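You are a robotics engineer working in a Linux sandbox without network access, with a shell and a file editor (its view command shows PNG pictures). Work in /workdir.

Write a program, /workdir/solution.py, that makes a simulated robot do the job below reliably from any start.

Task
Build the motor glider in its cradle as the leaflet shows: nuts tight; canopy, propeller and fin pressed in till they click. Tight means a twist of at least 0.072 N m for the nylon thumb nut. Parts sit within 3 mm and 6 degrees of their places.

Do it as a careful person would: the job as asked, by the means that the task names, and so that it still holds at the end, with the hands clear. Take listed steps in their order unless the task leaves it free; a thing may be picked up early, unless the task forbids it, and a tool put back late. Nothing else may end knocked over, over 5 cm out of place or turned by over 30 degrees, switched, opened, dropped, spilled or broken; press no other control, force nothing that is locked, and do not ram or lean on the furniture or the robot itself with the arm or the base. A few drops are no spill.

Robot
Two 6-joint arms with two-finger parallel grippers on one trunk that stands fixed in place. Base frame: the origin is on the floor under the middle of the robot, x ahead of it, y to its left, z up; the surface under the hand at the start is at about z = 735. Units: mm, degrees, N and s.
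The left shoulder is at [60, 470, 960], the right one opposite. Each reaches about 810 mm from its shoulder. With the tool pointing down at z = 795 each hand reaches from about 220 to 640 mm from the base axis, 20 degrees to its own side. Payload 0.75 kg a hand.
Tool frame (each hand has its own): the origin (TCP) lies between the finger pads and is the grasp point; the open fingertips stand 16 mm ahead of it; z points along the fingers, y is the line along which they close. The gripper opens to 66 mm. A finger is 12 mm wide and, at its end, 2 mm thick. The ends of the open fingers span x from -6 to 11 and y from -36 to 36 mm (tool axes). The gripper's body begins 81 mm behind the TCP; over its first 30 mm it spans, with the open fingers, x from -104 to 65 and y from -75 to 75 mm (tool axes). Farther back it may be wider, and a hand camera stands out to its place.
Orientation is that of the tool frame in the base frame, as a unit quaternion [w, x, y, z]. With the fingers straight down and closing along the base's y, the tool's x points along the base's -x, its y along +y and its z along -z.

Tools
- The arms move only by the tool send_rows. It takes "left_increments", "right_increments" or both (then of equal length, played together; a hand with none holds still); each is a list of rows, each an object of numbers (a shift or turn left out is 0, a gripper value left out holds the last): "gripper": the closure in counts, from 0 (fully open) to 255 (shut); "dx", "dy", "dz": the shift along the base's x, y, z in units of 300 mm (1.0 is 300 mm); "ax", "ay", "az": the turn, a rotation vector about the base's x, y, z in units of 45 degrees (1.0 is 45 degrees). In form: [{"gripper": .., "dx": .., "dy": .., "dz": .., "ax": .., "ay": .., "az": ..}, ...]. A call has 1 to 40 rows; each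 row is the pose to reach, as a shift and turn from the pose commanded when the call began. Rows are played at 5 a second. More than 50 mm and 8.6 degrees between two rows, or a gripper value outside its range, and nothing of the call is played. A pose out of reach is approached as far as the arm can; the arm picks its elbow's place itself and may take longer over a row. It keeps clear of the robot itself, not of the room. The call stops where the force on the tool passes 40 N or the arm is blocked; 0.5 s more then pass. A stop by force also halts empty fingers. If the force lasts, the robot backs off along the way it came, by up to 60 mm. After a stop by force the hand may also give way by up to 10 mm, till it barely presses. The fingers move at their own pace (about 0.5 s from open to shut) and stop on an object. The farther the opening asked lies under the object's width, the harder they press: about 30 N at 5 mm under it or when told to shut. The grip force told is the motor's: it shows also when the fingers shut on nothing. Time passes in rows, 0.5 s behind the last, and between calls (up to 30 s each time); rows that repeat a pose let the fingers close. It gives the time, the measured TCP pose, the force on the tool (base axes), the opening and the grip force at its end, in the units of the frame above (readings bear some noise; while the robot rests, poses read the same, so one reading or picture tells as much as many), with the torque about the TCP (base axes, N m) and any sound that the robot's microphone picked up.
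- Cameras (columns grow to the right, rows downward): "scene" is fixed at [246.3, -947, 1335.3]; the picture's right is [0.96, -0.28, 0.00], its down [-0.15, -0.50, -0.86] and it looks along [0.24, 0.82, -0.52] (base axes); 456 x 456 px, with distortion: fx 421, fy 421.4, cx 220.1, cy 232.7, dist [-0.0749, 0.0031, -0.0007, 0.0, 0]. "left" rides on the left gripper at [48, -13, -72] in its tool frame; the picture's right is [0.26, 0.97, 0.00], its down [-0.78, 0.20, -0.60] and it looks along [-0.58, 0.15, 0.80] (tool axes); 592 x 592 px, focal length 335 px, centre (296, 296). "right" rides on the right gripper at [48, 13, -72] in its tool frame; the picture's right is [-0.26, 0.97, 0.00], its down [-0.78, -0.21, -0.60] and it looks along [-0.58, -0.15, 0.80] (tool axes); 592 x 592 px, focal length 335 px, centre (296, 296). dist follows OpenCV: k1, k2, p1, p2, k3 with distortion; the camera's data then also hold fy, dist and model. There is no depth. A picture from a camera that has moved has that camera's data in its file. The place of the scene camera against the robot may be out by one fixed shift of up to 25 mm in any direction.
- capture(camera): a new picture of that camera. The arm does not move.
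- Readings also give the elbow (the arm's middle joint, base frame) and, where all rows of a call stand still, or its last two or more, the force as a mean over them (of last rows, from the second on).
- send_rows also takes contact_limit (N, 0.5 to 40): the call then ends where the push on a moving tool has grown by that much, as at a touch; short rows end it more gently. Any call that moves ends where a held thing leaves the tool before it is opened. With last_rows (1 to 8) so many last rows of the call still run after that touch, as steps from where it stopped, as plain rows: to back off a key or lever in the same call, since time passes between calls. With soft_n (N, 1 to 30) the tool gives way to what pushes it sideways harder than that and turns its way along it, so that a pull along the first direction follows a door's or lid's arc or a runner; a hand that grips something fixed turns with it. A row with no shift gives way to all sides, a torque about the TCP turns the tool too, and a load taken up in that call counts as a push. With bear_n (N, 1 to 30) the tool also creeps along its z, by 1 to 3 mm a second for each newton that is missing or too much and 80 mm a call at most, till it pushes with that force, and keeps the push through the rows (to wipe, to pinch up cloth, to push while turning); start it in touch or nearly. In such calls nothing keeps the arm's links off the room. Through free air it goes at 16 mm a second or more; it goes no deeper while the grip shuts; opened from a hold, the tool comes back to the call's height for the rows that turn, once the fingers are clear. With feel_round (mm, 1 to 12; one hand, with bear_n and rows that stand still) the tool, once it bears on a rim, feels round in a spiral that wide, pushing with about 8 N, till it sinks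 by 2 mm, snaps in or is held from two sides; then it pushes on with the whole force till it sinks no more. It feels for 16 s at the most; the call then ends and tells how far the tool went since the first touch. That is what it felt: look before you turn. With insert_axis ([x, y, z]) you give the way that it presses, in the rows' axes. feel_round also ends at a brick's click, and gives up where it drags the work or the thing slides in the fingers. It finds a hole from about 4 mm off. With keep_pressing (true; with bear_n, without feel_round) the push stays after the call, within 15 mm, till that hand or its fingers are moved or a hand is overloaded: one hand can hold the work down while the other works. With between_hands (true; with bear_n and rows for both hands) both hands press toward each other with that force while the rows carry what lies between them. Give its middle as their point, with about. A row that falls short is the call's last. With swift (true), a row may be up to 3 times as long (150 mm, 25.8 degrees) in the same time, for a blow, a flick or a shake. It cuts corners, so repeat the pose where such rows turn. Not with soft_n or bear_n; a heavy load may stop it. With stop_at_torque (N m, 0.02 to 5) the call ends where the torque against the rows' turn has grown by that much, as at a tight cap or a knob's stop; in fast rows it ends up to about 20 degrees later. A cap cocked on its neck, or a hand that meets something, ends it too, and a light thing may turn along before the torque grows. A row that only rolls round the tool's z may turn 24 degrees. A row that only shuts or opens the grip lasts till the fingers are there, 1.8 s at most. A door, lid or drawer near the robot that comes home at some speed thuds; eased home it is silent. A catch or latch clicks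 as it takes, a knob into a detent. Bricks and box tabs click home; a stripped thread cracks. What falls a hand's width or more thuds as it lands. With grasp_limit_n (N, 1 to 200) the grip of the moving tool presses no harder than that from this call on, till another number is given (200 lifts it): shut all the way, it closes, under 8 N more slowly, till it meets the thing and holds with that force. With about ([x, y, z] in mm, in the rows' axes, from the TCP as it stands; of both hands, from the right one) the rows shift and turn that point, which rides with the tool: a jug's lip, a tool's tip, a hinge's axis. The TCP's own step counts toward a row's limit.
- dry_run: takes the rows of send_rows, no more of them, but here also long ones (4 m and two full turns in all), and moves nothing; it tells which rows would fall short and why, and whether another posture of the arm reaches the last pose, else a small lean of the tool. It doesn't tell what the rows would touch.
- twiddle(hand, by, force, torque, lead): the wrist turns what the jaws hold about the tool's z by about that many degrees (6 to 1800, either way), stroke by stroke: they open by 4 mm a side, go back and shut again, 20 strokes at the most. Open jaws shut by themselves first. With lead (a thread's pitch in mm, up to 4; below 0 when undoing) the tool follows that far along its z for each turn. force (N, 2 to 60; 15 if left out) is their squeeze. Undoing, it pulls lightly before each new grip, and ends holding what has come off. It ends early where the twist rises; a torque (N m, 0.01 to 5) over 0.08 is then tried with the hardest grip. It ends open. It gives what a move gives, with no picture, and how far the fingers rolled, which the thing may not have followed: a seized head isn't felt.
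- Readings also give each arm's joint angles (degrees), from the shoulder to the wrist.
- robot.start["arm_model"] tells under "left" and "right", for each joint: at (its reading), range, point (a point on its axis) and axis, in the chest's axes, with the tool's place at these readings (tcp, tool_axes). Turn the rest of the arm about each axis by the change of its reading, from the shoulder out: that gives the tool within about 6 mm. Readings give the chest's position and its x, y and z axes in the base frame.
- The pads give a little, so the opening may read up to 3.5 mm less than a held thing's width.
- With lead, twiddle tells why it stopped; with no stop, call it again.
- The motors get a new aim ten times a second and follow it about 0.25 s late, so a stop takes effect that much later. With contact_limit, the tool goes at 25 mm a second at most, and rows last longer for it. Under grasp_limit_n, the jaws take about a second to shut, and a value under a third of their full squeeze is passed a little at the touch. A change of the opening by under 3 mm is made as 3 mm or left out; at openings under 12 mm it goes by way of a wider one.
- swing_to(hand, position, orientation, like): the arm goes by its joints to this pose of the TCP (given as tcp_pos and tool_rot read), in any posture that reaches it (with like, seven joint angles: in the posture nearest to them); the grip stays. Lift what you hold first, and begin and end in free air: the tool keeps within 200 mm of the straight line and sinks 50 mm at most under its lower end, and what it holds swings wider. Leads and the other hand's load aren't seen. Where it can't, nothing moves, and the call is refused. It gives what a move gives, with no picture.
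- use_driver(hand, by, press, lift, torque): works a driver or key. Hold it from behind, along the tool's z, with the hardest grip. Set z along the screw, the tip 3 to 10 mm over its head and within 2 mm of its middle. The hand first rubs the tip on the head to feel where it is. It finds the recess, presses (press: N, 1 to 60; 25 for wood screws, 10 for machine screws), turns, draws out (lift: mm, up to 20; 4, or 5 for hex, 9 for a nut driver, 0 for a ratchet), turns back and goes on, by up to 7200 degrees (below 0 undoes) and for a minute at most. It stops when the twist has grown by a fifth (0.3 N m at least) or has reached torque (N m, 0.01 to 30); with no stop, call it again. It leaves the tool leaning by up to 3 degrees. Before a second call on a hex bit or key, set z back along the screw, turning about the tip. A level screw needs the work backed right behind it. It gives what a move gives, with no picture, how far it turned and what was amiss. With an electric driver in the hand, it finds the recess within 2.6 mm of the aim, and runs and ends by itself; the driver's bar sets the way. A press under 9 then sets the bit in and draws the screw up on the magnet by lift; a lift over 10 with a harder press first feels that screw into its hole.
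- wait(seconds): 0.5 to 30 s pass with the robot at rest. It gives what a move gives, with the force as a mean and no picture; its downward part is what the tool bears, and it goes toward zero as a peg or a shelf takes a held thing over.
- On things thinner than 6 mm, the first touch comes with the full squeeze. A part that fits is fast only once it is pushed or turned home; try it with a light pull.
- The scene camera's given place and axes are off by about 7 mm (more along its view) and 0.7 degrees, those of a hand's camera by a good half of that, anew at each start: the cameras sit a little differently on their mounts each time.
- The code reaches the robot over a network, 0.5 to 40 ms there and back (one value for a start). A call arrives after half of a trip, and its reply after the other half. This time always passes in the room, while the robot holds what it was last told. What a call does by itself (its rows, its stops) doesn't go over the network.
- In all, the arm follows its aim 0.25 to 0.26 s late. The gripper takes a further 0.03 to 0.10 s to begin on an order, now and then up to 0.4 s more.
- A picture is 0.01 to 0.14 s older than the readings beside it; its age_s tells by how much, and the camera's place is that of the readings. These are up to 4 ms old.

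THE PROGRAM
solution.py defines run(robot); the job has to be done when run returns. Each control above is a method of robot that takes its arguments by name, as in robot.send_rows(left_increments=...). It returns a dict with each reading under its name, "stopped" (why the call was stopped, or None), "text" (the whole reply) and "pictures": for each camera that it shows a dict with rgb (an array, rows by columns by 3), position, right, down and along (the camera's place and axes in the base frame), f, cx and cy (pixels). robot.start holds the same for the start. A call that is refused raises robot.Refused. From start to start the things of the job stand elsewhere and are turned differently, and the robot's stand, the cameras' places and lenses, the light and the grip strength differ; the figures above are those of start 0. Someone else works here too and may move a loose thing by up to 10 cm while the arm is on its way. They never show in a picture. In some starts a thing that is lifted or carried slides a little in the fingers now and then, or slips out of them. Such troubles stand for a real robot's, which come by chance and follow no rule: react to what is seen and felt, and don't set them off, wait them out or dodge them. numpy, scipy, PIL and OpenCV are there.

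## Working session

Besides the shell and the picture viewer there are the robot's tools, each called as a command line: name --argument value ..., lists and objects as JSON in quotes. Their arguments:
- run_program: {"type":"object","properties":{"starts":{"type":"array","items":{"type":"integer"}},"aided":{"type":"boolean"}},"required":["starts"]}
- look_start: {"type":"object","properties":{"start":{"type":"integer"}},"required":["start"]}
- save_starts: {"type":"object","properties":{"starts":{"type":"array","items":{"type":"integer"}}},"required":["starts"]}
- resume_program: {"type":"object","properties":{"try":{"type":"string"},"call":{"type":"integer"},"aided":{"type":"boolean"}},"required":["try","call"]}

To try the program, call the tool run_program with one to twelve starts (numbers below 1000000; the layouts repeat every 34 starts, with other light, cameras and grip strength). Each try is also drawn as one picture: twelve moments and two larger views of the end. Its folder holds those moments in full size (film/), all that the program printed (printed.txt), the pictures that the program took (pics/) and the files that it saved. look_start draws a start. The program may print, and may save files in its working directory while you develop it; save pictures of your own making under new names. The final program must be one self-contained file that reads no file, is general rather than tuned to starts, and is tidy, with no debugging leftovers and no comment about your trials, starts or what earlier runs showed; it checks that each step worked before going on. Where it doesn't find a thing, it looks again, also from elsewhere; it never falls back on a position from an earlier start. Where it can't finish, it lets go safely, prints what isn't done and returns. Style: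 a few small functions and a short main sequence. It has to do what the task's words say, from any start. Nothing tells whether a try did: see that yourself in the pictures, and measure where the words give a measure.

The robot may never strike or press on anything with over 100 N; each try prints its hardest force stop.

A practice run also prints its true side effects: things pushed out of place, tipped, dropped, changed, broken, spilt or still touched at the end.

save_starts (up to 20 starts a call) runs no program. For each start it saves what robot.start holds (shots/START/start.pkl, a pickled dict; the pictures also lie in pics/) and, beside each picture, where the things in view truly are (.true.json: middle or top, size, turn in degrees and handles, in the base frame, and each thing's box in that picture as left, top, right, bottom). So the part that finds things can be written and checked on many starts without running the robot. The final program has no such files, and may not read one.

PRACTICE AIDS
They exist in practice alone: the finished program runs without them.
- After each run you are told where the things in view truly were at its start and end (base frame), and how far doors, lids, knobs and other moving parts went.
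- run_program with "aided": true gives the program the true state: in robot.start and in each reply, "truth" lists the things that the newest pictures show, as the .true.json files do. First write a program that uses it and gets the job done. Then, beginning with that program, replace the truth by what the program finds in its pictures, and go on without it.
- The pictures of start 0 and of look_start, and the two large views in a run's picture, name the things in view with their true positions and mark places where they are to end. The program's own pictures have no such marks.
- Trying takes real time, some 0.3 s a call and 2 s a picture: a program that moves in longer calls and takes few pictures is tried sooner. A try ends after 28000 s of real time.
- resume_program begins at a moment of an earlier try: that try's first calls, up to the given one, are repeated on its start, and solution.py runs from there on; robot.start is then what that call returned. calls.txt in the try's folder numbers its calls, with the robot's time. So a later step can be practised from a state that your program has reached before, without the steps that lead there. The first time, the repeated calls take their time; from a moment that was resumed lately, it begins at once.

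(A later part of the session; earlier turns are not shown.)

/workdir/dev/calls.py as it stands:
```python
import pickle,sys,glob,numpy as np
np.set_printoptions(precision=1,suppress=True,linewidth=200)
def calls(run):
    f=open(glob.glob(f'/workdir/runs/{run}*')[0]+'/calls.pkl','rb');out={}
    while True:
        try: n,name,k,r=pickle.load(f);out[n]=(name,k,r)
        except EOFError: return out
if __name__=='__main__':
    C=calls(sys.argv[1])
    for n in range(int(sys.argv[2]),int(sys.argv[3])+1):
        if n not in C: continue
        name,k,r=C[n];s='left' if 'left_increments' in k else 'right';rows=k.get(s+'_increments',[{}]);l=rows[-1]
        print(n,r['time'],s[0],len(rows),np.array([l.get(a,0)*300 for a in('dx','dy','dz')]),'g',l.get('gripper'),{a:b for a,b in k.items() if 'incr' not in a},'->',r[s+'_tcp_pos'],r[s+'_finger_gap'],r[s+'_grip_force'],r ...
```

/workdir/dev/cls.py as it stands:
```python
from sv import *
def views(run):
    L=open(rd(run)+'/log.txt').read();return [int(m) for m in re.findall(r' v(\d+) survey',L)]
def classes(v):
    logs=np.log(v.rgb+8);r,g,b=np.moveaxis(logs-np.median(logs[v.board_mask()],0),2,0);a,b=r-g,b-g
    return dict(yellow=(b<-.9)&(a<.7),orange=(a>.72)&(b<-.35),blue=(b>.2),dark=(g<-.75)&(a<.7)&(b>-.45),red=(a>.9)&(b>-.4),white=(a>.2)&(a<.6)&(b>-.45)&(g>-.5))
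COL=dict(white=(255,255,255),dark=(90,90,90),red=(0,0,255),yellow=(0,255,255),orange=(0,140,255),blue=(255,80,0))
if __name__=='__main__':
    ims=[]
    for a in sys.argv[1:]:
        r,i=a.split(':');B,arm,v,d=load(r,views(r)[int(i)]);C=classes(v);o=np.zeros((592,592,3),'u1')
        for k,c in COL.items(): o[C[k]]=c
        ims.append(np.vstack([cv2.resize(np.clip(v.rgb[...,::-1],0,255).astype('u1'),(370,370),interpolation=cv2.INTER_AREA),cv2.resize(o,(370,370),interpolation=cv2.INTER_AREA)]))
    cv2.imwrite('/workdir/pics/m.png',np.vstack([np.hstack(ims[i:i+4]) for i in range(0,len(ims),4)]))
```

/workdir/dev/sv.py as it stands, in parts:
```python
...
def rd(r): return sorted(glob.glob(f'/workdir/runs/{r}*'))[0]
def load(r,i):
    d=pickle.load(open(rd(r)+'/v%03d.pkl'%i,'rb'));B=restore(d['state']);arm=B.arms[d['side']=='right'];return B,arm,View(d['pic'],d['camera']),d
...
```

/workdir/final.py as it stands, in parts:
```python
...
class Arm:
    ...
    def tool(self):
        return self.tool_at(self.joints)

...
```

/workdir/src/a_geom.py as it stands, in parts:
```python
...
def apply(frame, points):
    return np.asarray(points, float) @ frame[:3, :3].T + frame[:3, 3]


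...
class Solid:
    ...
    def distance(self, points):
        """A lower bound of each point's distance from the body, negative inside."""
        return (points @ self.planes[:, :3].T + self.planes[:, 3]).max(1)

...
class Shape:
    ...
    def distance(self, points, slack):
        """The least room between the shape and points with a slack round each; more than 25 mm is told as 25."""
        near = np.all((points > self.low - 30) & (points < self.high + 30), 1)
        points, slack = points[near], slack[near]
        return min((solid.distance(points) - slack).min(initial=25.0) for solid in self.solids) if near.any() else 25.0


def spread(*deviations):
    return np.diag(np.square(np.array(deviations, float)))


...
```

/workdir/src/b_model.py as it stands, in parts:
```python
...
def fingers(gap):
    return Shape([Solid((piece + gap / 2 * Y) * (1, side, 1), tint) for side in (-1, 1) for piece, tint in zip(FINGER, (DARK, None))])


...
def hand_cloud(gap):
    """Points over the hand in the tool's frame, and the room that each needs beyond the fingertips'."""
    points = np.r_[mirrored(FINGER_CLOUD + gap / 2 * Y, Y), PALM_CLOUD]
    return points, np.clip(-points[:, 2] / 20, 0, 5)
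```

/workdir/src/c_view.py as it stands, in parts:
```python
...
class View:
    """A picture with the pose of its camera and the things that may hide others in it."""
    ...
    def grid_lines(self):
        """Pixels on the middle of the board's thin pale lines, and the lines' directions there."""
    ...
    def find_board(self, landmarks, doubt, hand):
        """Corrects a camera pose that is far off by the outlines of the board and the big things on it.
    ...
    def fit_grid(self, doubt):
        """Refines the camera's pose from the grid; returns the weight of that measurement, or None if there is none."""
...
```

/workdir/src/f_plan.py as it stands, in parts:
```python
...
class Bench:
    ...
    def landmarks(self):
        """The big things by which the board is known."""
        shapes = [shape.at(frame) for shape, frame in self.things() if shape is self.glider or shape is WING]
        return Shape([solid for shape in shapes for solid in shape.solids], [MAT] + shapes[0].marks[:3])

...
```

```bash
cd /workdir; grep -h "heard" runs/046_*/log.txt | sed 's/^[0-9]* [0-9]*s v[0-9]* //' | sort | uniq -c | sort -rn | head -20; grep -H "pop" runs/046_*/log.txt | cut -c1-200
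```

```text
     25 !!  {'heard': 'snap'}
      9 !!  {'heard': 'pop'}
      1 !!  {'heard': 'thud'}
runs/046_start174/log.txt:377 753s v117 !!  {'heard': 'pop'}
runs/046_start176/log.txt:376 819s v105 !!  {'heard': 'pop'}
runs/046_start176/log.txt:379 822s v106 !!  {'heard': 'pop'}
runs/046_start178/log.txt:405 806s v115 !!  {'heard': 'pop'}
runs/046_start178/log.txt:442 879s v128 !!  {'heard': 'pop'}
runs/046_start179/log.txt:265 518s v78 !!  {'heard': 'pop'}
runs/046_start179/log.txt:343 677s v100 !!  {'heard': 'pop'}
runs/046_start180/log.txt:330 729s v105 !!  {'heard': 'pop'}
runs/046_start180/log.txt:386 842s v121 !!  {'heard': 'pop'}
```

```bash
cd /workdir; for s in 174 176 178 179 180; do echo "== $s"; grep -n -B2 -A1 "pop" runs/046_start$s/log.txt | grep -v " look " | cut -c1-130; grep -n "snap\|CHECKPOINT done" runs/046_start$s/log.txt | awk '{printf "%s %s %s| ", $2, $5, $6}'; echo; done; cat dev/tp.py | head -30; cat dev/t2.py
```

```text
== 174
831-376 752s v117 load tailplane [(338, 364)] [ 0.6 -0.42 -0.63 -0.92 0.28 -0.2 ]
832:377 753s v117 !!  {'heard': 'pop'}
226s done0 106| 373s done1 179| 496s done2 240| 541s done3 264| 592s {'heard': 'snap'}| 595s done4 291| 690s {'heard': 'snap'}| 696s done5 343| 758s {'heard': 'snap'}| 778s done6 390| 
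== 176
725-375 815s v105 glider [(206, 246)] [ 0.86 0.23 -1.34 0.02 0.16 0.47]
726-375 815s v105 offset 17.08 [ 0.81 -2.97 0. ] [ 0.05 -0.02 -0.29]
727:376 819s v105 !!  {'heard': 'pop'}
728-376 819s v105 peck 1.43 [-0.41 -0.35 0. ] [-1.8 -1.3 3.6]
--
732-377 819s v106 offset 15.39 [-0.16 3.28 0. ] [ 0.04 -3.44 -0.19]
733-378 821s v106 push 2 -4.49 [-1.56 -2.53 0. ] [-2.3 -1.7 3. ]
734:379 822s v106 !!  {'heard': 'pop'}
735-380 823s v106 !!  {'heard': 'snap'}
113s done0 54| 187s done1 95| 232s done2 119| 349s done3 175| 408s {'heard': 'snap'}| 411s done4 203| 651s {'heard': 'snap'}| 658s done5 295| 723s done6 332| 776s {'heard': 'snap'}| 780s done7 358| 823s {'heard': 'snap'}| 
== 178
711-404 805s v115 glider [(76, 211), (117, 201)] [ 0.55 -1.28 2.82 -0.21 2.72 -1.56]
712-404 805s v115 offset -4.41 [-2.6 6.85 0. ] [ 0.1 -2.17 1.74]
713:405 806s v115 !!  {'heard': 'pop'}
714-405 806s v115 push 2 -5.42 [-1.55 5.62 0. ] [-3.3 6.6 1.8]
--
784-441 877s v128 glider [(213, 231)] [ 2.04 -0.77 -1.37 -0.58 2.43 0.19]
785-441 877s v128 offset 1.43 [-2.98 8.37 0. ] [ 1.57 -2.53 0.12]
786:442 879s v128 !!  {'heard': 'pop'}
787-442 879s v128 push 2 -2.78 [2.62 8.52 0. ] [-6.1 11.1 7.2]
177s done0 82| 283s done1 140| 336s done2 166| 472s done3 243| 532s {'heard': 'snap'}| 536s done4 270| 591s {'heard': 'snap'}| 598s done5 304| 649s done6 330| 700s {'heard': 'snap'}| 704s done7 356| 760s done8 382| 807s {'heard': 'snap'}| 1187s done9 548| 1438s done10 614| 
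== 179
586-264 517s v78 load tailplane [(323, 346)] [ 0.52 -0.48 -0.66 -0.86 0.14 -0.15]
587:265 518s v78 !!  {'heard': 'pop'}
--
698-342 674s v100 offset 26.88 [-0.46 0.66 0. ] [-1.71 -0.21 -0.04]
699-342 674s v100 CHECKPOINT over8 342
700:343 677s v100 !!  {'heard': 'pop'}
701-343 677s v100 peck -0.16 [-0. -0.52 0. ] [-0.6 -1.6 1.7]
162s done0 74| 250s done1 120| 294s done2 144| 344s done3 168| 392s {'heard': 'snap'}| 395s done4 193| 458s {'heard': 'snap'}| 465s done5 232| 567s done6 296| 639s {'heard': 'snap'}| 642s done7 327| 679s {'heard': 'snap'}| 682s done8 349| 926s done9 425| 1170s done10 502| 
== 180
604-329 727s v105 load tailplane [(358, 379)] [-0.37 -0.43 0.41 0.5 0. -0.38]
605:330 729s v105 !!  {'heard': 'pop'}
--
689-384 836s v121 CHECKPOINT over8 384
690-385 840s v121 peck 3.01 [-0.07 0.59 0. ] [ 0.3 -0.2 0.9]
691:386 842s v121 !!  {'heard': 'pop'}
692-386 842s v121 peck 4.82 [-0.02 -0.41 0. ] [ 0.5 -1.2 3. ]
202s done0 98| 242s done1 121| 286s done2 145| 358s done3 183| 408s {'heard': 'snap'}| 411s done4 209| 664s {'heard': 'snap'}| 670s done5 295| 734s {'heard': 'snap'}| 748s done6 341| 803s {'heard': 'snap'}| 806s done7 369| 850s done8 393| 1142s done9 490| 
"""tp.py runglob: tailplane drops"""
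import pickle,sys,glob,re,numpy as np
np.set_printoptions(precision=1,suppress=True,linewidth=200)
def rel(T,n):
    b=T['blue project board'][0];F=T['glider fuselage'][0];a=np.radians(b['yaw']+90);R=np.array([[np.cos(a),np.sin(a)],[-np.sin(a),np.cos(a)]])
    t=[l[0] for k,l in T.items() if n in k][0];o=b if n=='fusel' else F
    return np.r_[R@np.subtract(t['centre'][:2],o['centre'][:2]),np.array(t['foot_top_z'])-747,t['tilt'],(t['yaw']-o['yaw']+90)%180-90]
if __name__=='__main__':
  for d in sorted(glob.glob('/workdir/runs/'+sys.argv[1]+'*')):
    L=open(d+'/log.txt').read().split('\n')
    for i,l in enumerate(L):
        if 'seated tailplane' in l:
            p=[m for m in L[max(i-8,0):i] if ' poise ' in m]
            if p:
                v=int(l.split()[2][1:]);D=pickle.load(open(d+'/v%03d.pkl'%v,'rb'));g=[m for m in L[:i] if 'gripped' in m][-1].split()[4]
                print(d[-8:],'v',v,'gap',g,' '.join(p[-1].split()[4:9]),'fus true',rel(D['truth'],'fusel')[:2],'est',D['state']['fuselage'][:2,3],'tail',rel(D['truth'],'tailpl'))
from sv import *
from tp import rel
import sys
r=sys.argv[1];old={}
for i in range(int(sys.argv[2]),int(sys.argv[3])+1):
    B,arm,v,d=load(r,i);T=d['truth'];s=''
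    for n in sys.argv[4:]:
        t=[l[0] for k,l in T.items() if n in k][0]
        s+=' %s %s %s t%d y%d'%(n[:3],np.int_(t['centre']).tolist(),np.int_(t['foot_top_z']).tolist(),t['tilt'],t['yaw']) if old.get(n)!=t else '';old[n]=t
    print(i,d['n'],s)
```

```bash
cd /workdir/dev; cat > t3.py <<'E'
from sv import *
import sys
r=sys.argv[1]
for i in range(int(sys.argv[2]),int(sys.argv[3])+1):
    B,arm,v,d=load(r,i);T=d['truth'];s=''
    for n in sys.argv[4:]:
        t=[l[0] for k,l in T.items() if n in k][0];b=T['blue project board'][0]
        s+=' %s %s %s t%s y%s |'%(n[:3],np.round(np.subtract(t['centre'],[*b['centre'][:2],747]),1).tolist(),np.round(np.subtract(t['foot_top_z'],747),1).tolist(),t['tilt'],t['yaw'])
    print(i,d['n'],s)
E
python t3.py 046_start179 99 102 fusel canopy fin wing; python t3.py 046_start180 120 124 fusel canopy fin wing;  python t3.py 046_start176 104 107 fusel canopy fin wing; python calls.py 046_start179 343 346 | cut -c1-260; python -c "
import pickle
d=pickle.load(open('/workdir/runs/046_start179/v101.pkl','rb'));print(list(d['truth']));print(d['truth']['glider fuselage'])"
```

```text
99 339  fus [16.0, -3.0, 68.0] [36.0, 100.0] t0 y-87.0 | can [9.0, 123.0, 78.0] [65.0, 90.0] t0 y-87.0 | fin [26.0, -178.0, 95.0] [53.0, 137.0] t0 y-88.0 | win [15.0, 34.0, 145.0] [128.0, 161.0] t8 y-87.0 |
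100 342  fus [16.0, -3.0, 68.0] [36.0, 100.0] t0 y-87.0 | can [9.0, 123.0, 78.0] [65.0, 90.0] t0 y-87.0 | fin [26.0, -178.0, 95.0] [53.0, 137.0] t0 y-88.0 | win [11.0, 30.0, 116.0] [101.0, 130.0] t3 y-87.0 |
101 344  fus [16.0, -3.0, 68.0] [36.0, 100.0] t0 y-87.0 | can [9.0, 123.0, 77.0] [65.0, 90.0] t0 y-87.0 | fin [26.0, -179.0, 95.0] [53.0, 137.0] t0 y-88.0 | win [12.0, 28.0, 106.0] [89.0, 124.0] t6 y-88.0 |
102 349  fus [16.0, -3.0, 68.0] [36.0, 100.0] t0 y-87.0 | can [9.0, 123.0, 78.0] [65.0, 90.0] t0 y-87.0 | fin [25.0, -179.0, 95.0] [53.0, 137.0] t0 y-88.0 | win [14.0, 30.0, 90.0] [80.0, 100.0] t0 y-88.0 |
120 381  fus [16.0, -3.0, 68.0] [36.0, 100.0] t0 y-87.0 | can [10.0, 123.0, 76.0] [64.0, 89.0] t0 y-87.0 | fin [25.0, -178.0, 95.0] [53.0, 137.0] t0 y-87.0 | win [15.0, 34.0, 146.0] [129.0, 162.0] t4 y-86.0 |
121 384  fus [16.0, -3.0, 68.0] [36.0, 100.0] t0 y-87.0 | can [10.0, 123.0, 76.0] [64.0, 89.0] t0 y-87.0 | fin [25.0, -178.0, 95.0] [53.0, 137.0] t0 y-87.0 | win [12.0, 29.0, 114.0] [102.0, 127.0] t1 y-87.0 |
122 388  fus [16.0, -4.0, 68.0] [36.0, 100.0] t0 y-88.0 | can [11.0, 122.0, 76.0] [64.0, 89.0] t0 y-88.0 | fin [23.0, -179.0, 95.0] [53.0, 137.0] t0 y-88.0 | win [15.0, 30.0, 106.0] [93.0, 119.0] t1 y-88.0 |
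123 393  fus [16.0, -4.0, 68.0] [36.0, 100.0] t0 y-88.0 | can [13.0, 122.0, 76.0] [64.0, 89.0] t0 y-88.0 | fin [23.0, -179.0, 95.0] [53.0, 137.0] t0 y-87.0 | win [14.0, 28.0, 90.0] [80.0, 100.0] t0 y-88.0 |
124 395  fus [16.0, -4.0, 68.0] [36.0, 100.0] t0 y-88.0 | can [13.0, 122.0, 76.0] [64.0, 89.0] t0 y-88.0 | fin [23.0, -179.0, 95.0] [53.0, 137.0] t0 y-87.0 | win [14.0, 28.0, 90.0] [80.0, 100.0] t0 y-88.0 |
104 373  fus [15.0, -4.0, 68.0] [36.0, 100.0] t0 y-89.0 | can [14.0, 122.0, 76.0] [64.0, 89.0] t0 y-90.0 | fin [18.0, -180.0, 95.0] [53.0, 137.0] t0 y-90.0 | win [18.0, 27.0, 115.0] [104.0, 127.0] t1 y-90.0 |
105 375  fus [16.0, -4.0, 65.0] [33.0, 98.0] t0 y-89.0 | can [14.0, 123.0, 74.0] [61.0, 86.0] t0 y-90.0 | fin [18.0, -179.0, 93.0] [51.0, 135.0] t0 y-90.0 | win [19.0, 26.0, 103.0] [88.0, 119.0] t1 y-91.0 |
106 377  fus [16.0, -3.0, 67.0] [29.0, 104.0] t5 y-90.0 | can [17.0, 124.0, 74.0] [60.0, 89.0] t5 y-91.0 | fin [20.0, -178.0, 97.0] [54.0, 140.0] t5 y-90.0 | win [17.0, 27.0, 109.0] [86.0, 131.0] t15 y-90.0 |
107 382  fus [14.0, -2.0, 68.0] [36.0, 100.0] t0 y-90.0 | can [14.0, 124.0, 78.0] [65.0, 90.0] t0 y-91.0 | fin [15.0, -178.0, 95.0] [53.0, 137.0] t0 y-90.0 | win [17.0, 9.0, 113.0] [60.0, 165.0] t30 y-95.0 |
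343 677.2 r 12 [  0.8  -1.2 -15.1] g None {} -> [441.9, -30.9, 849.6] 24.8 5.6 [-0.6, -1.6, 1.7]  pop
345 678.7 r 3 [  0.   -0.  -15.1] g None {} -> [442.7, -30.0, 837.4] 24.8 5.1 [-1.9, -0.7, 2.8]  snap
346 679.5 r 1 [0.8 0.9 2.9] g None {} -> [442.9, -29.8, 837.1] 24.8 4.6 [-2.2, -0.9, 1.4]  
['slim battery', 'glider receiver', 'tail servo', 'glider wing', 'glider tailplane', 'glider canopy', 'nylon thumb nut', 'glider fin', 'glider propeller', 'glider fuselage', 'blue project board', 'carbon arm', 'racing drone', 'drone prop', 'parts box']
[{'name': 'glider fuselage', 'centre': [442.0, -24.0, 815.0], 'size': [407.0, 44.0, 64.0], 'yaw': -87.0, 'tilt': 0, 'foot_top_z': [783.0, 847.0]}]
```

```bash
cd /workdir/dev; grep -H "PLAN wing" ../runs/046_*/log.txt | cut -c9-120; cat sv.py | head -40; cat > t4.py <<'E'
from sv import *
from i_main import *
for r,i in (('046_start179',101),('046_start180',122),('046_start176',105),('046_start178',110)):
    B,arm,v,d=load(r,i);p=B.parts[7]
    pts=apply(arm.tool,hand_cloud(arm.gap)[0]);f=B.fuselage@p.seat
    D=np.min([s.distance(apply(inv(f),pts)) for s in p.shape.solids],0);print(r,arm.side,arm.tool[:3,3],arm.tool[:3,2],arm.tool[:3,0],D.min(),pts[D.argmin()])
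E
python t4.py; python t3.py 046_start179 100 102 propel tailpl;python t3.py 046_start180 121 123 propel tailpl
```

```text
046_start171/log.txt:507 996s v136 PLAN wing right 4 True 0.00 0.24 [16.17 41.32 80.71]
046_start176/log.txt:358 780s v99 PLAN wing right 4 True 0.00 0.46 [15.84 27.89 80. ]
046_start178/log.txt:356 704s v102 PLAN wing left 5 True 0.00 0.09 [15.52 29.35 79.19]
046_start179/log.txt:327 642s v95 PLAN wing right 8 True 10.00 10.42 [15.64 27.05 81.76]
046_start180/log.txt:369 806s v116 PLAN wing right 6 True 5.00 5.08 [14.89 28.18 78.94]
046_start181/log.txt:283 569s v81 PLAN wing right 8 True 10.00 10.34 [15.18 27.64 80.99]
"""sv.py run v1 v2 ...: draws logged views with the model edges (state of the next view's dump if it exists)"""
from dv import *
from harness import restore
from h_job import *
def rd(r): return sorted(glob.glob(f'/workdir/runs/{r}*'))[0]
def load(r,i):
    d=pickle.load(open(rd(r)+'/v%03d.pkl'%i,'rb'));B=restore(d['state']);arm=B.arms[d['side']=='right'];return B,arm,View(d['pic'],d['camera']),d
if __name__=='__main__':
    ims=[];A=sys.argv[2:];size=int(A.pop(0)[1:]) if A[0][0]=='s' else 592
    for a in A:
        i,*f=a.split(':');B,arm,v,d=load(sys.argv[1],int(i));items=[(FUSELAGE,FUSELAGE_HOME if 'h' in f else B.fuselage),arm.hand]+[((squashed(arm),arm.tool@arm.hold) if p is arm.load else (p.shape,p.frame)) for p in B.parts if p.frame is not None]
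        box=None
        for z in f:
            if z.isdigit(): w=int(z);c=v.project(apply(arm.tool,PINCH+(0,0,8)));x0,y0=np.clip(c-w/2,0,592-w).astype(int);box=(x0,y0,w,w)
        ims.append(lab(draw(v,[] if 'n' in f else items,box=box or (0,0,592,592),size=size,gam=.8),a))
    n=min(len(ims),max(1,1500//size));ims+=[0*ims[0]]*(-len(ims)%n)
    cv2.imwrite('/workdir/pics/m.png',np.vstack([np.hstack(ims[i:i+n]) for i in range(0,len(ims),n)]))
046_start179 right [ 15.83 -15.48 107.98] [-0.02  0.24 -0.97] [0.01 0.97 0.24] 62.76266625780846 [  42.49 -142.34  179.45]
046_start180 right [ 16.19 -10.46 112.13] [ 0.01  0.07 -1.  ] [0.   1.   0.07] 93.0883284805749 [  41.2  -123.48  204.39]
046_start176 right [ 16.65 -12.34 113.04] [ 0.   -0.01 -1.  ] [-0.    1.   -0.01] 105.09508327402402 [  42.93 -117.61  213.74]
046_start178 left [156.02 354.84  80.22] [ 0.02  0.   -1.  ] [ 0.7  -0.71  0.01] 429.4164569559042 [117.76 285.14 160.47]
100 342  pro [4.0, 211.0, 56.0] [42.0, 70.0] t90 y-177.0 | tai [26.0, -175.0, 66.0] [64.0, 69.0] t0 y-87.0 |
101 344  pro [4.0, 211.0, 56.0] [42.0, 70.0] t90 y-177.0 | tai [26.0, -175.0, 66.0] [64.0, 69.0] t0 y-87.0 |
102 349  pro [4.0, 211.0, 56.0] [42.0, 70.0] t90 y-177.0 | tai [25.0, -175.0, 66.0] [64.0, 69.0] t0 y-87.0 |
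121 384  pro [5.0, 212.0, 56.0] [42.0, 70.0] t90 y-177.0 | tai [25.0, -175.0, 66.0] [64.0, 69.0] t0 y-87.0 |
122 388  pro [7.0, 211.0, 56.0] [42.0, 70.0] t90 y-178.0 | tai [23.0, -175.0, 66.0] [64.0, 69.0] t0 y-88.0 |
123 393  pro [7.0, 210.0, 56.0] [42.0, 70.0] t90 y-178.0 | tai [24.0, -176.0, 66.0] [64.0, 69.0] t0 y-88.0 |
```

```bash
cd /workdir; for s in 171 179 182; do grep -h "receiver" runs/046_start$s/log.txt | grep "spotted\|hint" | head -4 | cut -c1-130; done; for s in 174 176 178 179 180 181; do grep -h -B1 "snap" runs/046_start$s/log.txt | grep "push\|tamp" | awk '{printf "%s %s %s| ", $2,$4,$5}'; echo; done; cat dev/rec.py | head -30; cat runs/046_*/log.txt | awk '/CHECKPOINT over/{if(n)printf "%s:%d ",p,n; p=$5;n=0} / peck /{n++} END{print ""}'
```

```text
44 102s v17 hint receiver 1.34 [287.44 374.8 -2. ] [0. 0. 1.]
46 110s v18 spotted receiver 1.16 [289.09 377.27 -4.99] [-1. 0. 0.]
93 208s v33 hint receiver 1.22 [286.6 375.29 -1. ] [0. 1. 0.]
97 216s v35 hint receiver 0.96 [290.32 377.24 -5. ] [-1. 0. -0.]
31 66s v12 hint receiver 0.72 [-197.84 -121.34 11. ] [ 0. 1. -0.]
35 79s v14 hint receiver 1.38 [142.61 374.93 10. ] [-0. -0. 1.]
35 79s v14 hint receiver 0.92 [ 31.94 244.46 7. ] [-1. 0. 0.]
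38 90s v15 hint receiver 0.76 [ 68.36 -40.89 7. ] [-1. -0. 0.]
41 98s v16 hint receiver 1.31 [ 91.66 430.93 10. ] [ 0. -0. 1.]
43 104s v17 hint receiver 0.66 [ 19.32 202.71 7. ] [-1. 0. 0.]
45 108s v18 hint receiver 1.42 [ 91.33 430.85 10. ] [0. 0. 1.]
45 108s v18 hint receiver 0.79 [ 17.18 200.75 10. ] [-0. 0. 1.]
590s push 8.00| 689s push 8.00| 
407s push 5.50| 650s push 8.00| 775s push 3.00| 
531s push 3.00| 590s push 10.50| 699s push 3.00| 806s push 2| 
391s push 3.00| 457s push 10.50| 638s push 3.00| 
407s push 5.50| 662s push 8.00| 802s push 3.00| 
365s push 3.00| 422s push 8.00| 564s push 3.00| 
from cls import *
import harness,g_find,a_geom
RUNS=['045_start%d'%s for s in(137,140,141,145,146,149,151,154,155,156,165,166)]+['041_start%d'%s for s in(9,16,22,25,20,28,5,19,29)]
def truths(run):
    I=views(run);T={}
    d=load(run,I[-1])[3];harness.S['truth']=d['truth']
    return {n:harness.truth(n) for n in('battery','receiver','servo','canopy','nut')}
def go(run,verbose=0):
    T=truths(run);B0=None;out=[];t0=time.time();cur=[0];V=[];H=[]
    def hook(*a):
        if a[0]=='spotted':
            t=min(T[a[1]],key=lambda t:norm(t[0]-a[3]),default=None)
            out.append('  v%d %-8s %.2f at %s up %s | '%(cur[0],a[1],a[2],a[3].round().astype(int),a[4].round(2))+('err %s tilt %s'%((a[3]-t[0]).round().astype(int),t[2]) if t else ''))
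        elif a[0]=='hint' and not verbose:
            t=min(T[a[1]],key=lambda t:norm(t[0]-a[3]),default=None)
            H.append((a[1],round(a[2],1),t is not None and norm(t[0]-a[3])<30))
        elif verbose: out.append(' '.join(map(harness.fmt,a)))
    a_geom.HOOKS[:]=[hook]
    for k,i in enumerate(views(run)):
        B,arm,v,d=load(run,i);cur[0]=k
        if B0 is None:
            for p in B.parts:
                if p.home is None: p.frame=None
        else:
            for p,q in zip(B.parts,B0.parts): p.frame=q.frame
        B0=B;arm.mat_colour=np.median(np.log(v.rgb[v.board_mask()]+8),0)
        v.hand=arm.hand;B.board_home=B.board_home if np.ndim(B.board_home) else np.array([B.board_home,0,0]);spot_parts(B,arm,v,V);V.append(v)
        if all(p.frame is not None for p in B.parts): break
    print(run,'views',k+1,'missing',[p.name for p in B.parts if p.frame is None],'%.1fs'%(time.time()-t0),'true hints',' '.join('%s%.1f'%(n[0],s) for n,s,t in H if t),'false',' '.join('%s%.1f'%(n[0],s) for n,s,t in H if not t and s>0),sum(1 for n,s,t in H if not t and s==0))
    return out,B
over0:1 over1:1 over2:1 over3:1 over4:1 over5:2 over7:5 over8:6 over8:1 over9:1 over10:1 over0:1 over1:4 over0:1 over1:1 over2:1 over3:1 over3:1 over4:1 over0:1 over1:1 over2:5 over3:1 over4:1 over5:1 over0:1 over1:1 over0:1 over1:1 over2:1 over3:6 over3:1 over4:1 over5:1 over7:4 over8:2 over0:1 over1:1 over0:1 over1:1 over2:1 over3:1 over3:1 over3:1 over4:1 over5:1 over7:4 over8:1 over9:2 over9:2 over9:2 over9:6 over10:1 over0:4 over1:1 over2:1 over3:1 over4:1 over5:4 over7:6 over8:1 over9:1 over10:1 over0:1 over1:1 over2:1 over3:1 over4:1 over5:2 over7:5 over8:3 over9:1 over0:1 over1:4 over2:1 over3:1 over4:1 over5:1 over7:6 over8:1 over9:1 over10:1 over0:1 over1:6 over1:6 over1:6 
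```

```bash
cd /workdir; for s in 171 176 178 179 180 181; do echo "== $s"; awk '/CHECKPOINT over7/{p=1} /CHECKPOINT done7/{p=0} p' runs/046_start$s/log.txt | grep "peck\|offset\|push" | cut -d' ' -f4- | cut -c1-70 | head -12; done; for s in 171 179 182; do grep -h "receiver" runs/046_start$s/log.txt | grep " try " | tail -14 | cut -d' ' -f3- | cut -c1-90|tail -4; done
```

```text
== 171
peck 2.63 [-1.12 -1.25 0. ] [-2.9 -2.8 8.9]
offset 16.29 [-3.66 -1.59 0. ] [-0.21 0.6 -0.43]
peck 5.35 [-2.6 0.52 0. ] [-7.4 -3.7 13.1]
peck 5.34 [-2.25 0.06 0. ] [-7.7 -3.3 13.9]
offset 16.22 [-5.33 -0.78 0. ] [ 1.03 0.98 -0.61]
peck 6.10 [0.38 1.14 0. ] [-7.7 -2.8 13.1]
peck -1.02 [-0.58 -3.01 0. ] [-4.5 -1.4 6.2]
offset 1.56 [1.08 0.14 0. ] [-1.7 -0.58 0.49]
push 3.00 1.26 [1.8 1.26 0. ] [-3.3 -1.6 9.8]
push 5.50 0.49 [1.64 0.9 0. ] [-3.6 -0.6 12. ]
== 176
peck 4.85 [-1.86 -0.3 0. ] [-4.8 -2.9 10.4]
peck 3.25 [-3.87 -0.6 0. ] [-5.3 -2.6 10.5]
peck 1.46 [1.19 0.51 0. ] [-0.5 -0.5 -0.2]
offset 16.21 [-1.46 -1.74 0. ] [ 0.02 1.19 -0.3 ]
peck 0.28 [-0.6 -0.88 0. ] [-2.3 -1.6 1.8]
offset 3.05 [0.51 0.25 0. ] [-0.16 -0.1 -0.35]
push 3.00 1.15 [1.46 0.6 0. ] [-3. -1.9 9.5]
push 5.50 0.45 [0.42 0.03 0. ] [-4.8 -2. 14.4]
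== 178
peck 6.02 [-2.52 -2.11 0. ] [-5.6 -3.8 8.9]
peck 5.05 [-2.14 -1.16 0. ] [-5.6 -4.4 8.7]
peck 5.84 [0.68 0.81 0. ] [-2.8 -3.5 8.7]
offset 16.66 [-2.86 -2.08 0. ] [ 0.51 1.03 -0.41]
peck -3.37 [-0.65 -0.82 0. ] [-3.1 -1.8 -0.4]
offset 4.46 [ 0.32 -0.4 0. ] [-0.61 0.17 -0.06]
push 3.00 1.92 [1.11 0.57 0. ] [-1.6 -1.9 10.4]
push 5.50 1.15 [ 0.47 -0.2 0. ] [-2.1 -1.4 7.5]
== 179
peck 5.54 [-1.27 -0.94 0. ] [-3.7 -2. 10.1]
peck 3.34 [-2.86 -0.89 0. ] [-4.5 -2.8 8.9]
peck 3.07 [-0.71 -0.79 0. ] [-4.1 -3.6 8.2]
offset 16.56 [-6.47 -2.76 0. ] [ 0.22 1.58 -1.04]
peck 5.78 [-1.63 0.19 0. ] [-6.7 -3.7 13.5]
peck 2.11 [1.3 0.54 0. ] [-4.8 -1.4 3.2]
offset 13.21 [ 1.21 -0.06 0. ] [-0.39 -0.14 0.25]
peck -0.58 [ 0.3 -1.77 0. ] [-2.6 -1.7 4.8]
offset 1.91 [0.73 0.71 0. ] [-0.7 -0.44 -0.37]
push 3.00 1.39 [1.06 1.11 0. ] [-3.5 -1.3 10.3]
push 5.50 0.48 [0.43 0.53 0. ] [-2.3 -0.8 12.5]
== 180
peck 4.03 [-0.95 -1.75 0. ] [-3.3 -2.6 8.6]
peck 2.88 [-2.84 -0.13 0. ] [-5.6 -3.2 10.6]
offset 16.42 [-5.72 -0.65 0. ] [ 0.02 2.03 -0.03]
peck 6.18 [0.42 0.66 0. ] [-4.7 -4.3 14. ]
offset 16.12 [-2.59 0.01 0. ] [-0.07 0.67 -0.16]
peck 5.98 [-1.6 -0.9 0. ] [-7.8 -3.9 14.1]
peck -0.81 [0.13 0.78 0. ] [-2. -1.4 1.6]
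offset 4.29 [0.32 0.4 0. ] [-0.36 -0.7 -0.37]
push 3.00 2.62 [0.34 0.48 0. ] [-2.5 -1.1 8.9]
push 5.50 1.43 [-0.38 0.65 0. ] [-3.2 -0.9 11.2]
== 181
peck 4.77 [-1.54 -0.22 0. ] [-2.8 -2.2 8.8]
peck 4.30 [-2.94 0.96 0. ] [-3.1 -1.6 7.5]
peck 3.74 [-1.56 0.79 0. ] [-3.9 -2.8 7.3]
offset 16.34 [-2.63 -0.06 0. ] [-0.36 0.9 -0.39]
peck 5.72 [-1.44 -0.59 0. ] [-6.3 -3.5 11.4]
peck 5.25 [-1.19 -1.85 0. ] [-7.5 -4.1 12.6]
peck 0.50 [0.48 0.86 0. ] [-3.3 -0.9 3.6]
offset 5.84 [0.56 0.11 0. ] [ 0.26 -0.07 0.08]
push 3.00 1.75 [1.9 0.34 0. ] [-3.1 -1. 9.3]
push 5.50 1.01 [0.52 0.61 0. ] [-3.7 -0.5 12.1]
v36 try receiver [289.25 376.61 -5. ] [-1. 0. -0.] 0.82 1.00 18 30 26 42
v36 try receiver [289.25 376.61 -5. ] [ 1. -0. -0.] 0.82 1.00 18 30 26 42
v36 try receiver [289.18 376.62 -5. ] [-1. -0. -0.] 0.80 1.00 14 29 20 42
v36 try receiver [289.18 376.62 -5. ] [ 1. 0. -0.] 0.80 1.00 14 29 20 42
v31 try receiver [143.46 379.83 7. ] [-1. 0. 0.] 0.71 1.00 19 44 6 29
v31 try receiver [143.46 379.83 7. ] [-1. -0. -0.] 0.71 1.00 19 44 6 29
v31 try receiver [143.46 379.83 7. ] [ 1. 0. -0.] 0.71 1.00 19 44 6 29
v31 try receiver [143.46 379.83 7. ] [ 1. -0. 0.] 0.71 1.00 19 44 6 29
v146 try receiver [-113.52 233.86 10. ] [-0. 0. 1.] 0.85 0.42 11 13 71 182
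v146 try receiver [-113.52 233.86 10. ] [ 0. -0. 1.] 0.85 0.42 11 13 71 182
v146 try receiver [-113.52 233.86 10. ] [ 0. 0. -1.] 0.85 0.42 11 13 71 182
v146 try receiver [-113.52 233.86 10. ] [-0. -0. -1.] 0.85 0.42 11 13 71 182
```

```bash
cd /workdir/dev; cat > t5.py <<'E'
from sv import *
from i_main import *
import c_view
f0=View.fit
def fit(s,*a,**k):
    r=f0(s,*a,**k);L.append(r[2:]);return r
View.fit=fit
for r in ('046_start178','046_start179','046_start181','046_start171'):
  for l in open(rd(r)+'/log.txt'):
    if 'no grid' in l:
        i=int(l.split()[2][1:])+1
        if i<8: continue
        B,arm,v,d=load(r,i);L=[]
        s=v.find_board(B.landmarks(),spread(20,15,3,1,1,3),(fingers(arm.gap-6),arm.tool))
        print(r[-3:],i,L,s is not None,v.fit_grid(spread(3,3,3,.6,.6,.6)) is not None,len(v.grid_lines()[0]),arm.tool[:3,3].round())
E
python t5.py | head -40
```

```text
178 9 [(140, 480), (118, 479), (144, 465), (152, 440), (142, 483)] False True 2515 [-91. 206. 187.]
178 11 [(151, 444), (154, 446), (140, 443), (137, 446), (139, 445)] False True 2479 [ -93. -213.  187.]
178 34 [(0, 0), (0, 0), (0, 0), (0, 0), (0, 9)] False False 0 [235. 480.  53.]
178 35 [(0, 0), (0, 0), (0, 0), (0, 0), (0, 4)] False False 0 [248. 486.  26.]
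178 36 [(1, 8), (0, 1), (1, 8), (0, 4), (2, 10)] False False 0 [247. 487.   8.]
178 145 [(18, 47), (11, 46), (27, 51), (18, 72), (23, 50)] False False 927 [  0.  53. 110.]
178 149 [(10, 59), (8, 52), (2, 46), (4, 51), (15, 61)] False False 1062 [ 12.  48. 114.]
178 167 [(82, 533), (97, 579), (51, 581), (91, 515), (83, 522)] False True 3195 [-90. 211. 178.]
178 168 [(123, 130), (123, 130), (113, 126), (122, 140), (104, 130)] False True 2558 [-82. 292. 199.]
178 169 [(147, 147), (152, 152), (143, 146), (151, 151), (145, 149)] True False 2481 [-116.  367.  157.]
179 9 [(135, 449), (140, 450), (133, 463), (137, 429), (159, 447)] False False 1774 [-94. 206. 185.]
179 26 [(26, 44), (23, 42), (7, 41), (25, 41), (6, 37)] False True 158 [  7. 138.  87.]
179 27 [(28, 49), (27, 47), (10, 47), (27, 44), (6, 46)] False True 421 [  4. 135.  82.]
179 28 [(1, 28), (2, 31), (2, 30), (2, 34), (2, 27)] False False 105 [  2. 134. 104.]
179 33 [(14, 14), (14, 14), (14, 14), (19, 70), (17, 61)] False False 2499 [143. 370.  44.]
179 65 [(165, 179), (163, 178), (168, 179), (165, 178), (170, 179)] True False 3038 [ 14. 248.  87.]
179 66 [(44, 165), (41, 152), (39, 184), (39, 127), (38, 152)] False False 3535 [ 16. 246.  67.]
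179 67 [(43, 214), (49, 268), (46, 231), (42, 182), (37, 147)] False False 3453 [ 16. 234.  67.]
179 68 [(42, 202), (48, 254), (40, 218), (49, 148), (36, 128)] False False 3338 [ 16. 235.  65.]
179 111 [(49, 239), (39, 217), (46, 269), (49, 227), (58, 275)] False False 736 [ 16.  43. 137.]
179 112 [(57, 363), (53, 361), (53, 365), (47, 338), (55, 348)] False False 1308 [-14.  77. 151.]
179 130 [(90, 552), (53, 597), (69, 635), (93, 557), (95, 552)] False False 1865 [-95. 205. 184.]
179 131 [(137, 144), (136, 144), (128, 141), (121, 154), (131, 144)] False True 1972 [-76. 289. 198.]
179 132 [(137, 145), (144, 151), (145, 157), (143, 150), (145, 156)] False False 1877 [-119.  361.  165.]
179 133 [(46, 559), (49, 538), (42, 550), (58, 551), (51, 633)] False False 1703 [-94. 118. 180.]
181 11 [(148, 478), (157, 475), (149, 474), (79, 473), (139, 479)] False True 2892 [-95. 203. 177.]
181 55 [(30, 36), (15, 36), (13, 20), (23, 110), (13, 20)] False False 1703 [191. 393.  20.]
181 114 [(113, 508), (106, 514), (67, 494), (116, 518), (93, 480)] False True 2884 [-88. 197. 181.]
181 115 [(112, 164), (111, 163), (107, 162), (116, 175), (104, 172)] False True 2763 [-70. 294. 191.]
181 116 [(139, 139), (144, 146), (121, 152), (142, 146), (142, 153)] False True 2616 [-115.  361.  164.]
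181 117 [(35, 439), (32, 426), (34, 441), (33, 456), (58, 443)] False False 2607 [-115.  137.  171.]
181 118 [(187, 307), (189, 306), (162, 303), (186, 304), (183, 305)] False True 2881 [-123.  283.  196.]
181 119 [(111, 511), (103, 529), (71, 504), (95, 560), (86, 545)] False True 2946 [-92. 201. 182.]
181 120 [(113, 156), (110, 156), (108, 155), (110, 169), (100, 167)] False True 2756 [-73. 292. 189.]
181 121 [(118, 140), (117, 147), (124, 149), (127, 147), (123, 148)] False True 2459 [-112.  363.  161.]
181 122 [(36, 427), (38, 420), (39, 436), (53, 425), (52, 425)] False False 2659 [-116.  134.  172.]
181 123 [(185, 305), (189, 305), (176, 307), (188, 302), (172, 305)] False True 2691 [-124.  282.  197.]
171 9 [(147, 482), (149, 482), (150, 489), (127, 459), (148, 471)] False True 2027 [-91. 207. 179.]
171 32 [(13, 13), (13, 13), (12, 12), (13, 13), (12, 12)] False False 641 [280. 382.  22.]
171 38 [(21, 21), (12, 22), (21, 21), (21, 21), (15, 21)] False False 696 [279. 381.  28.]
```

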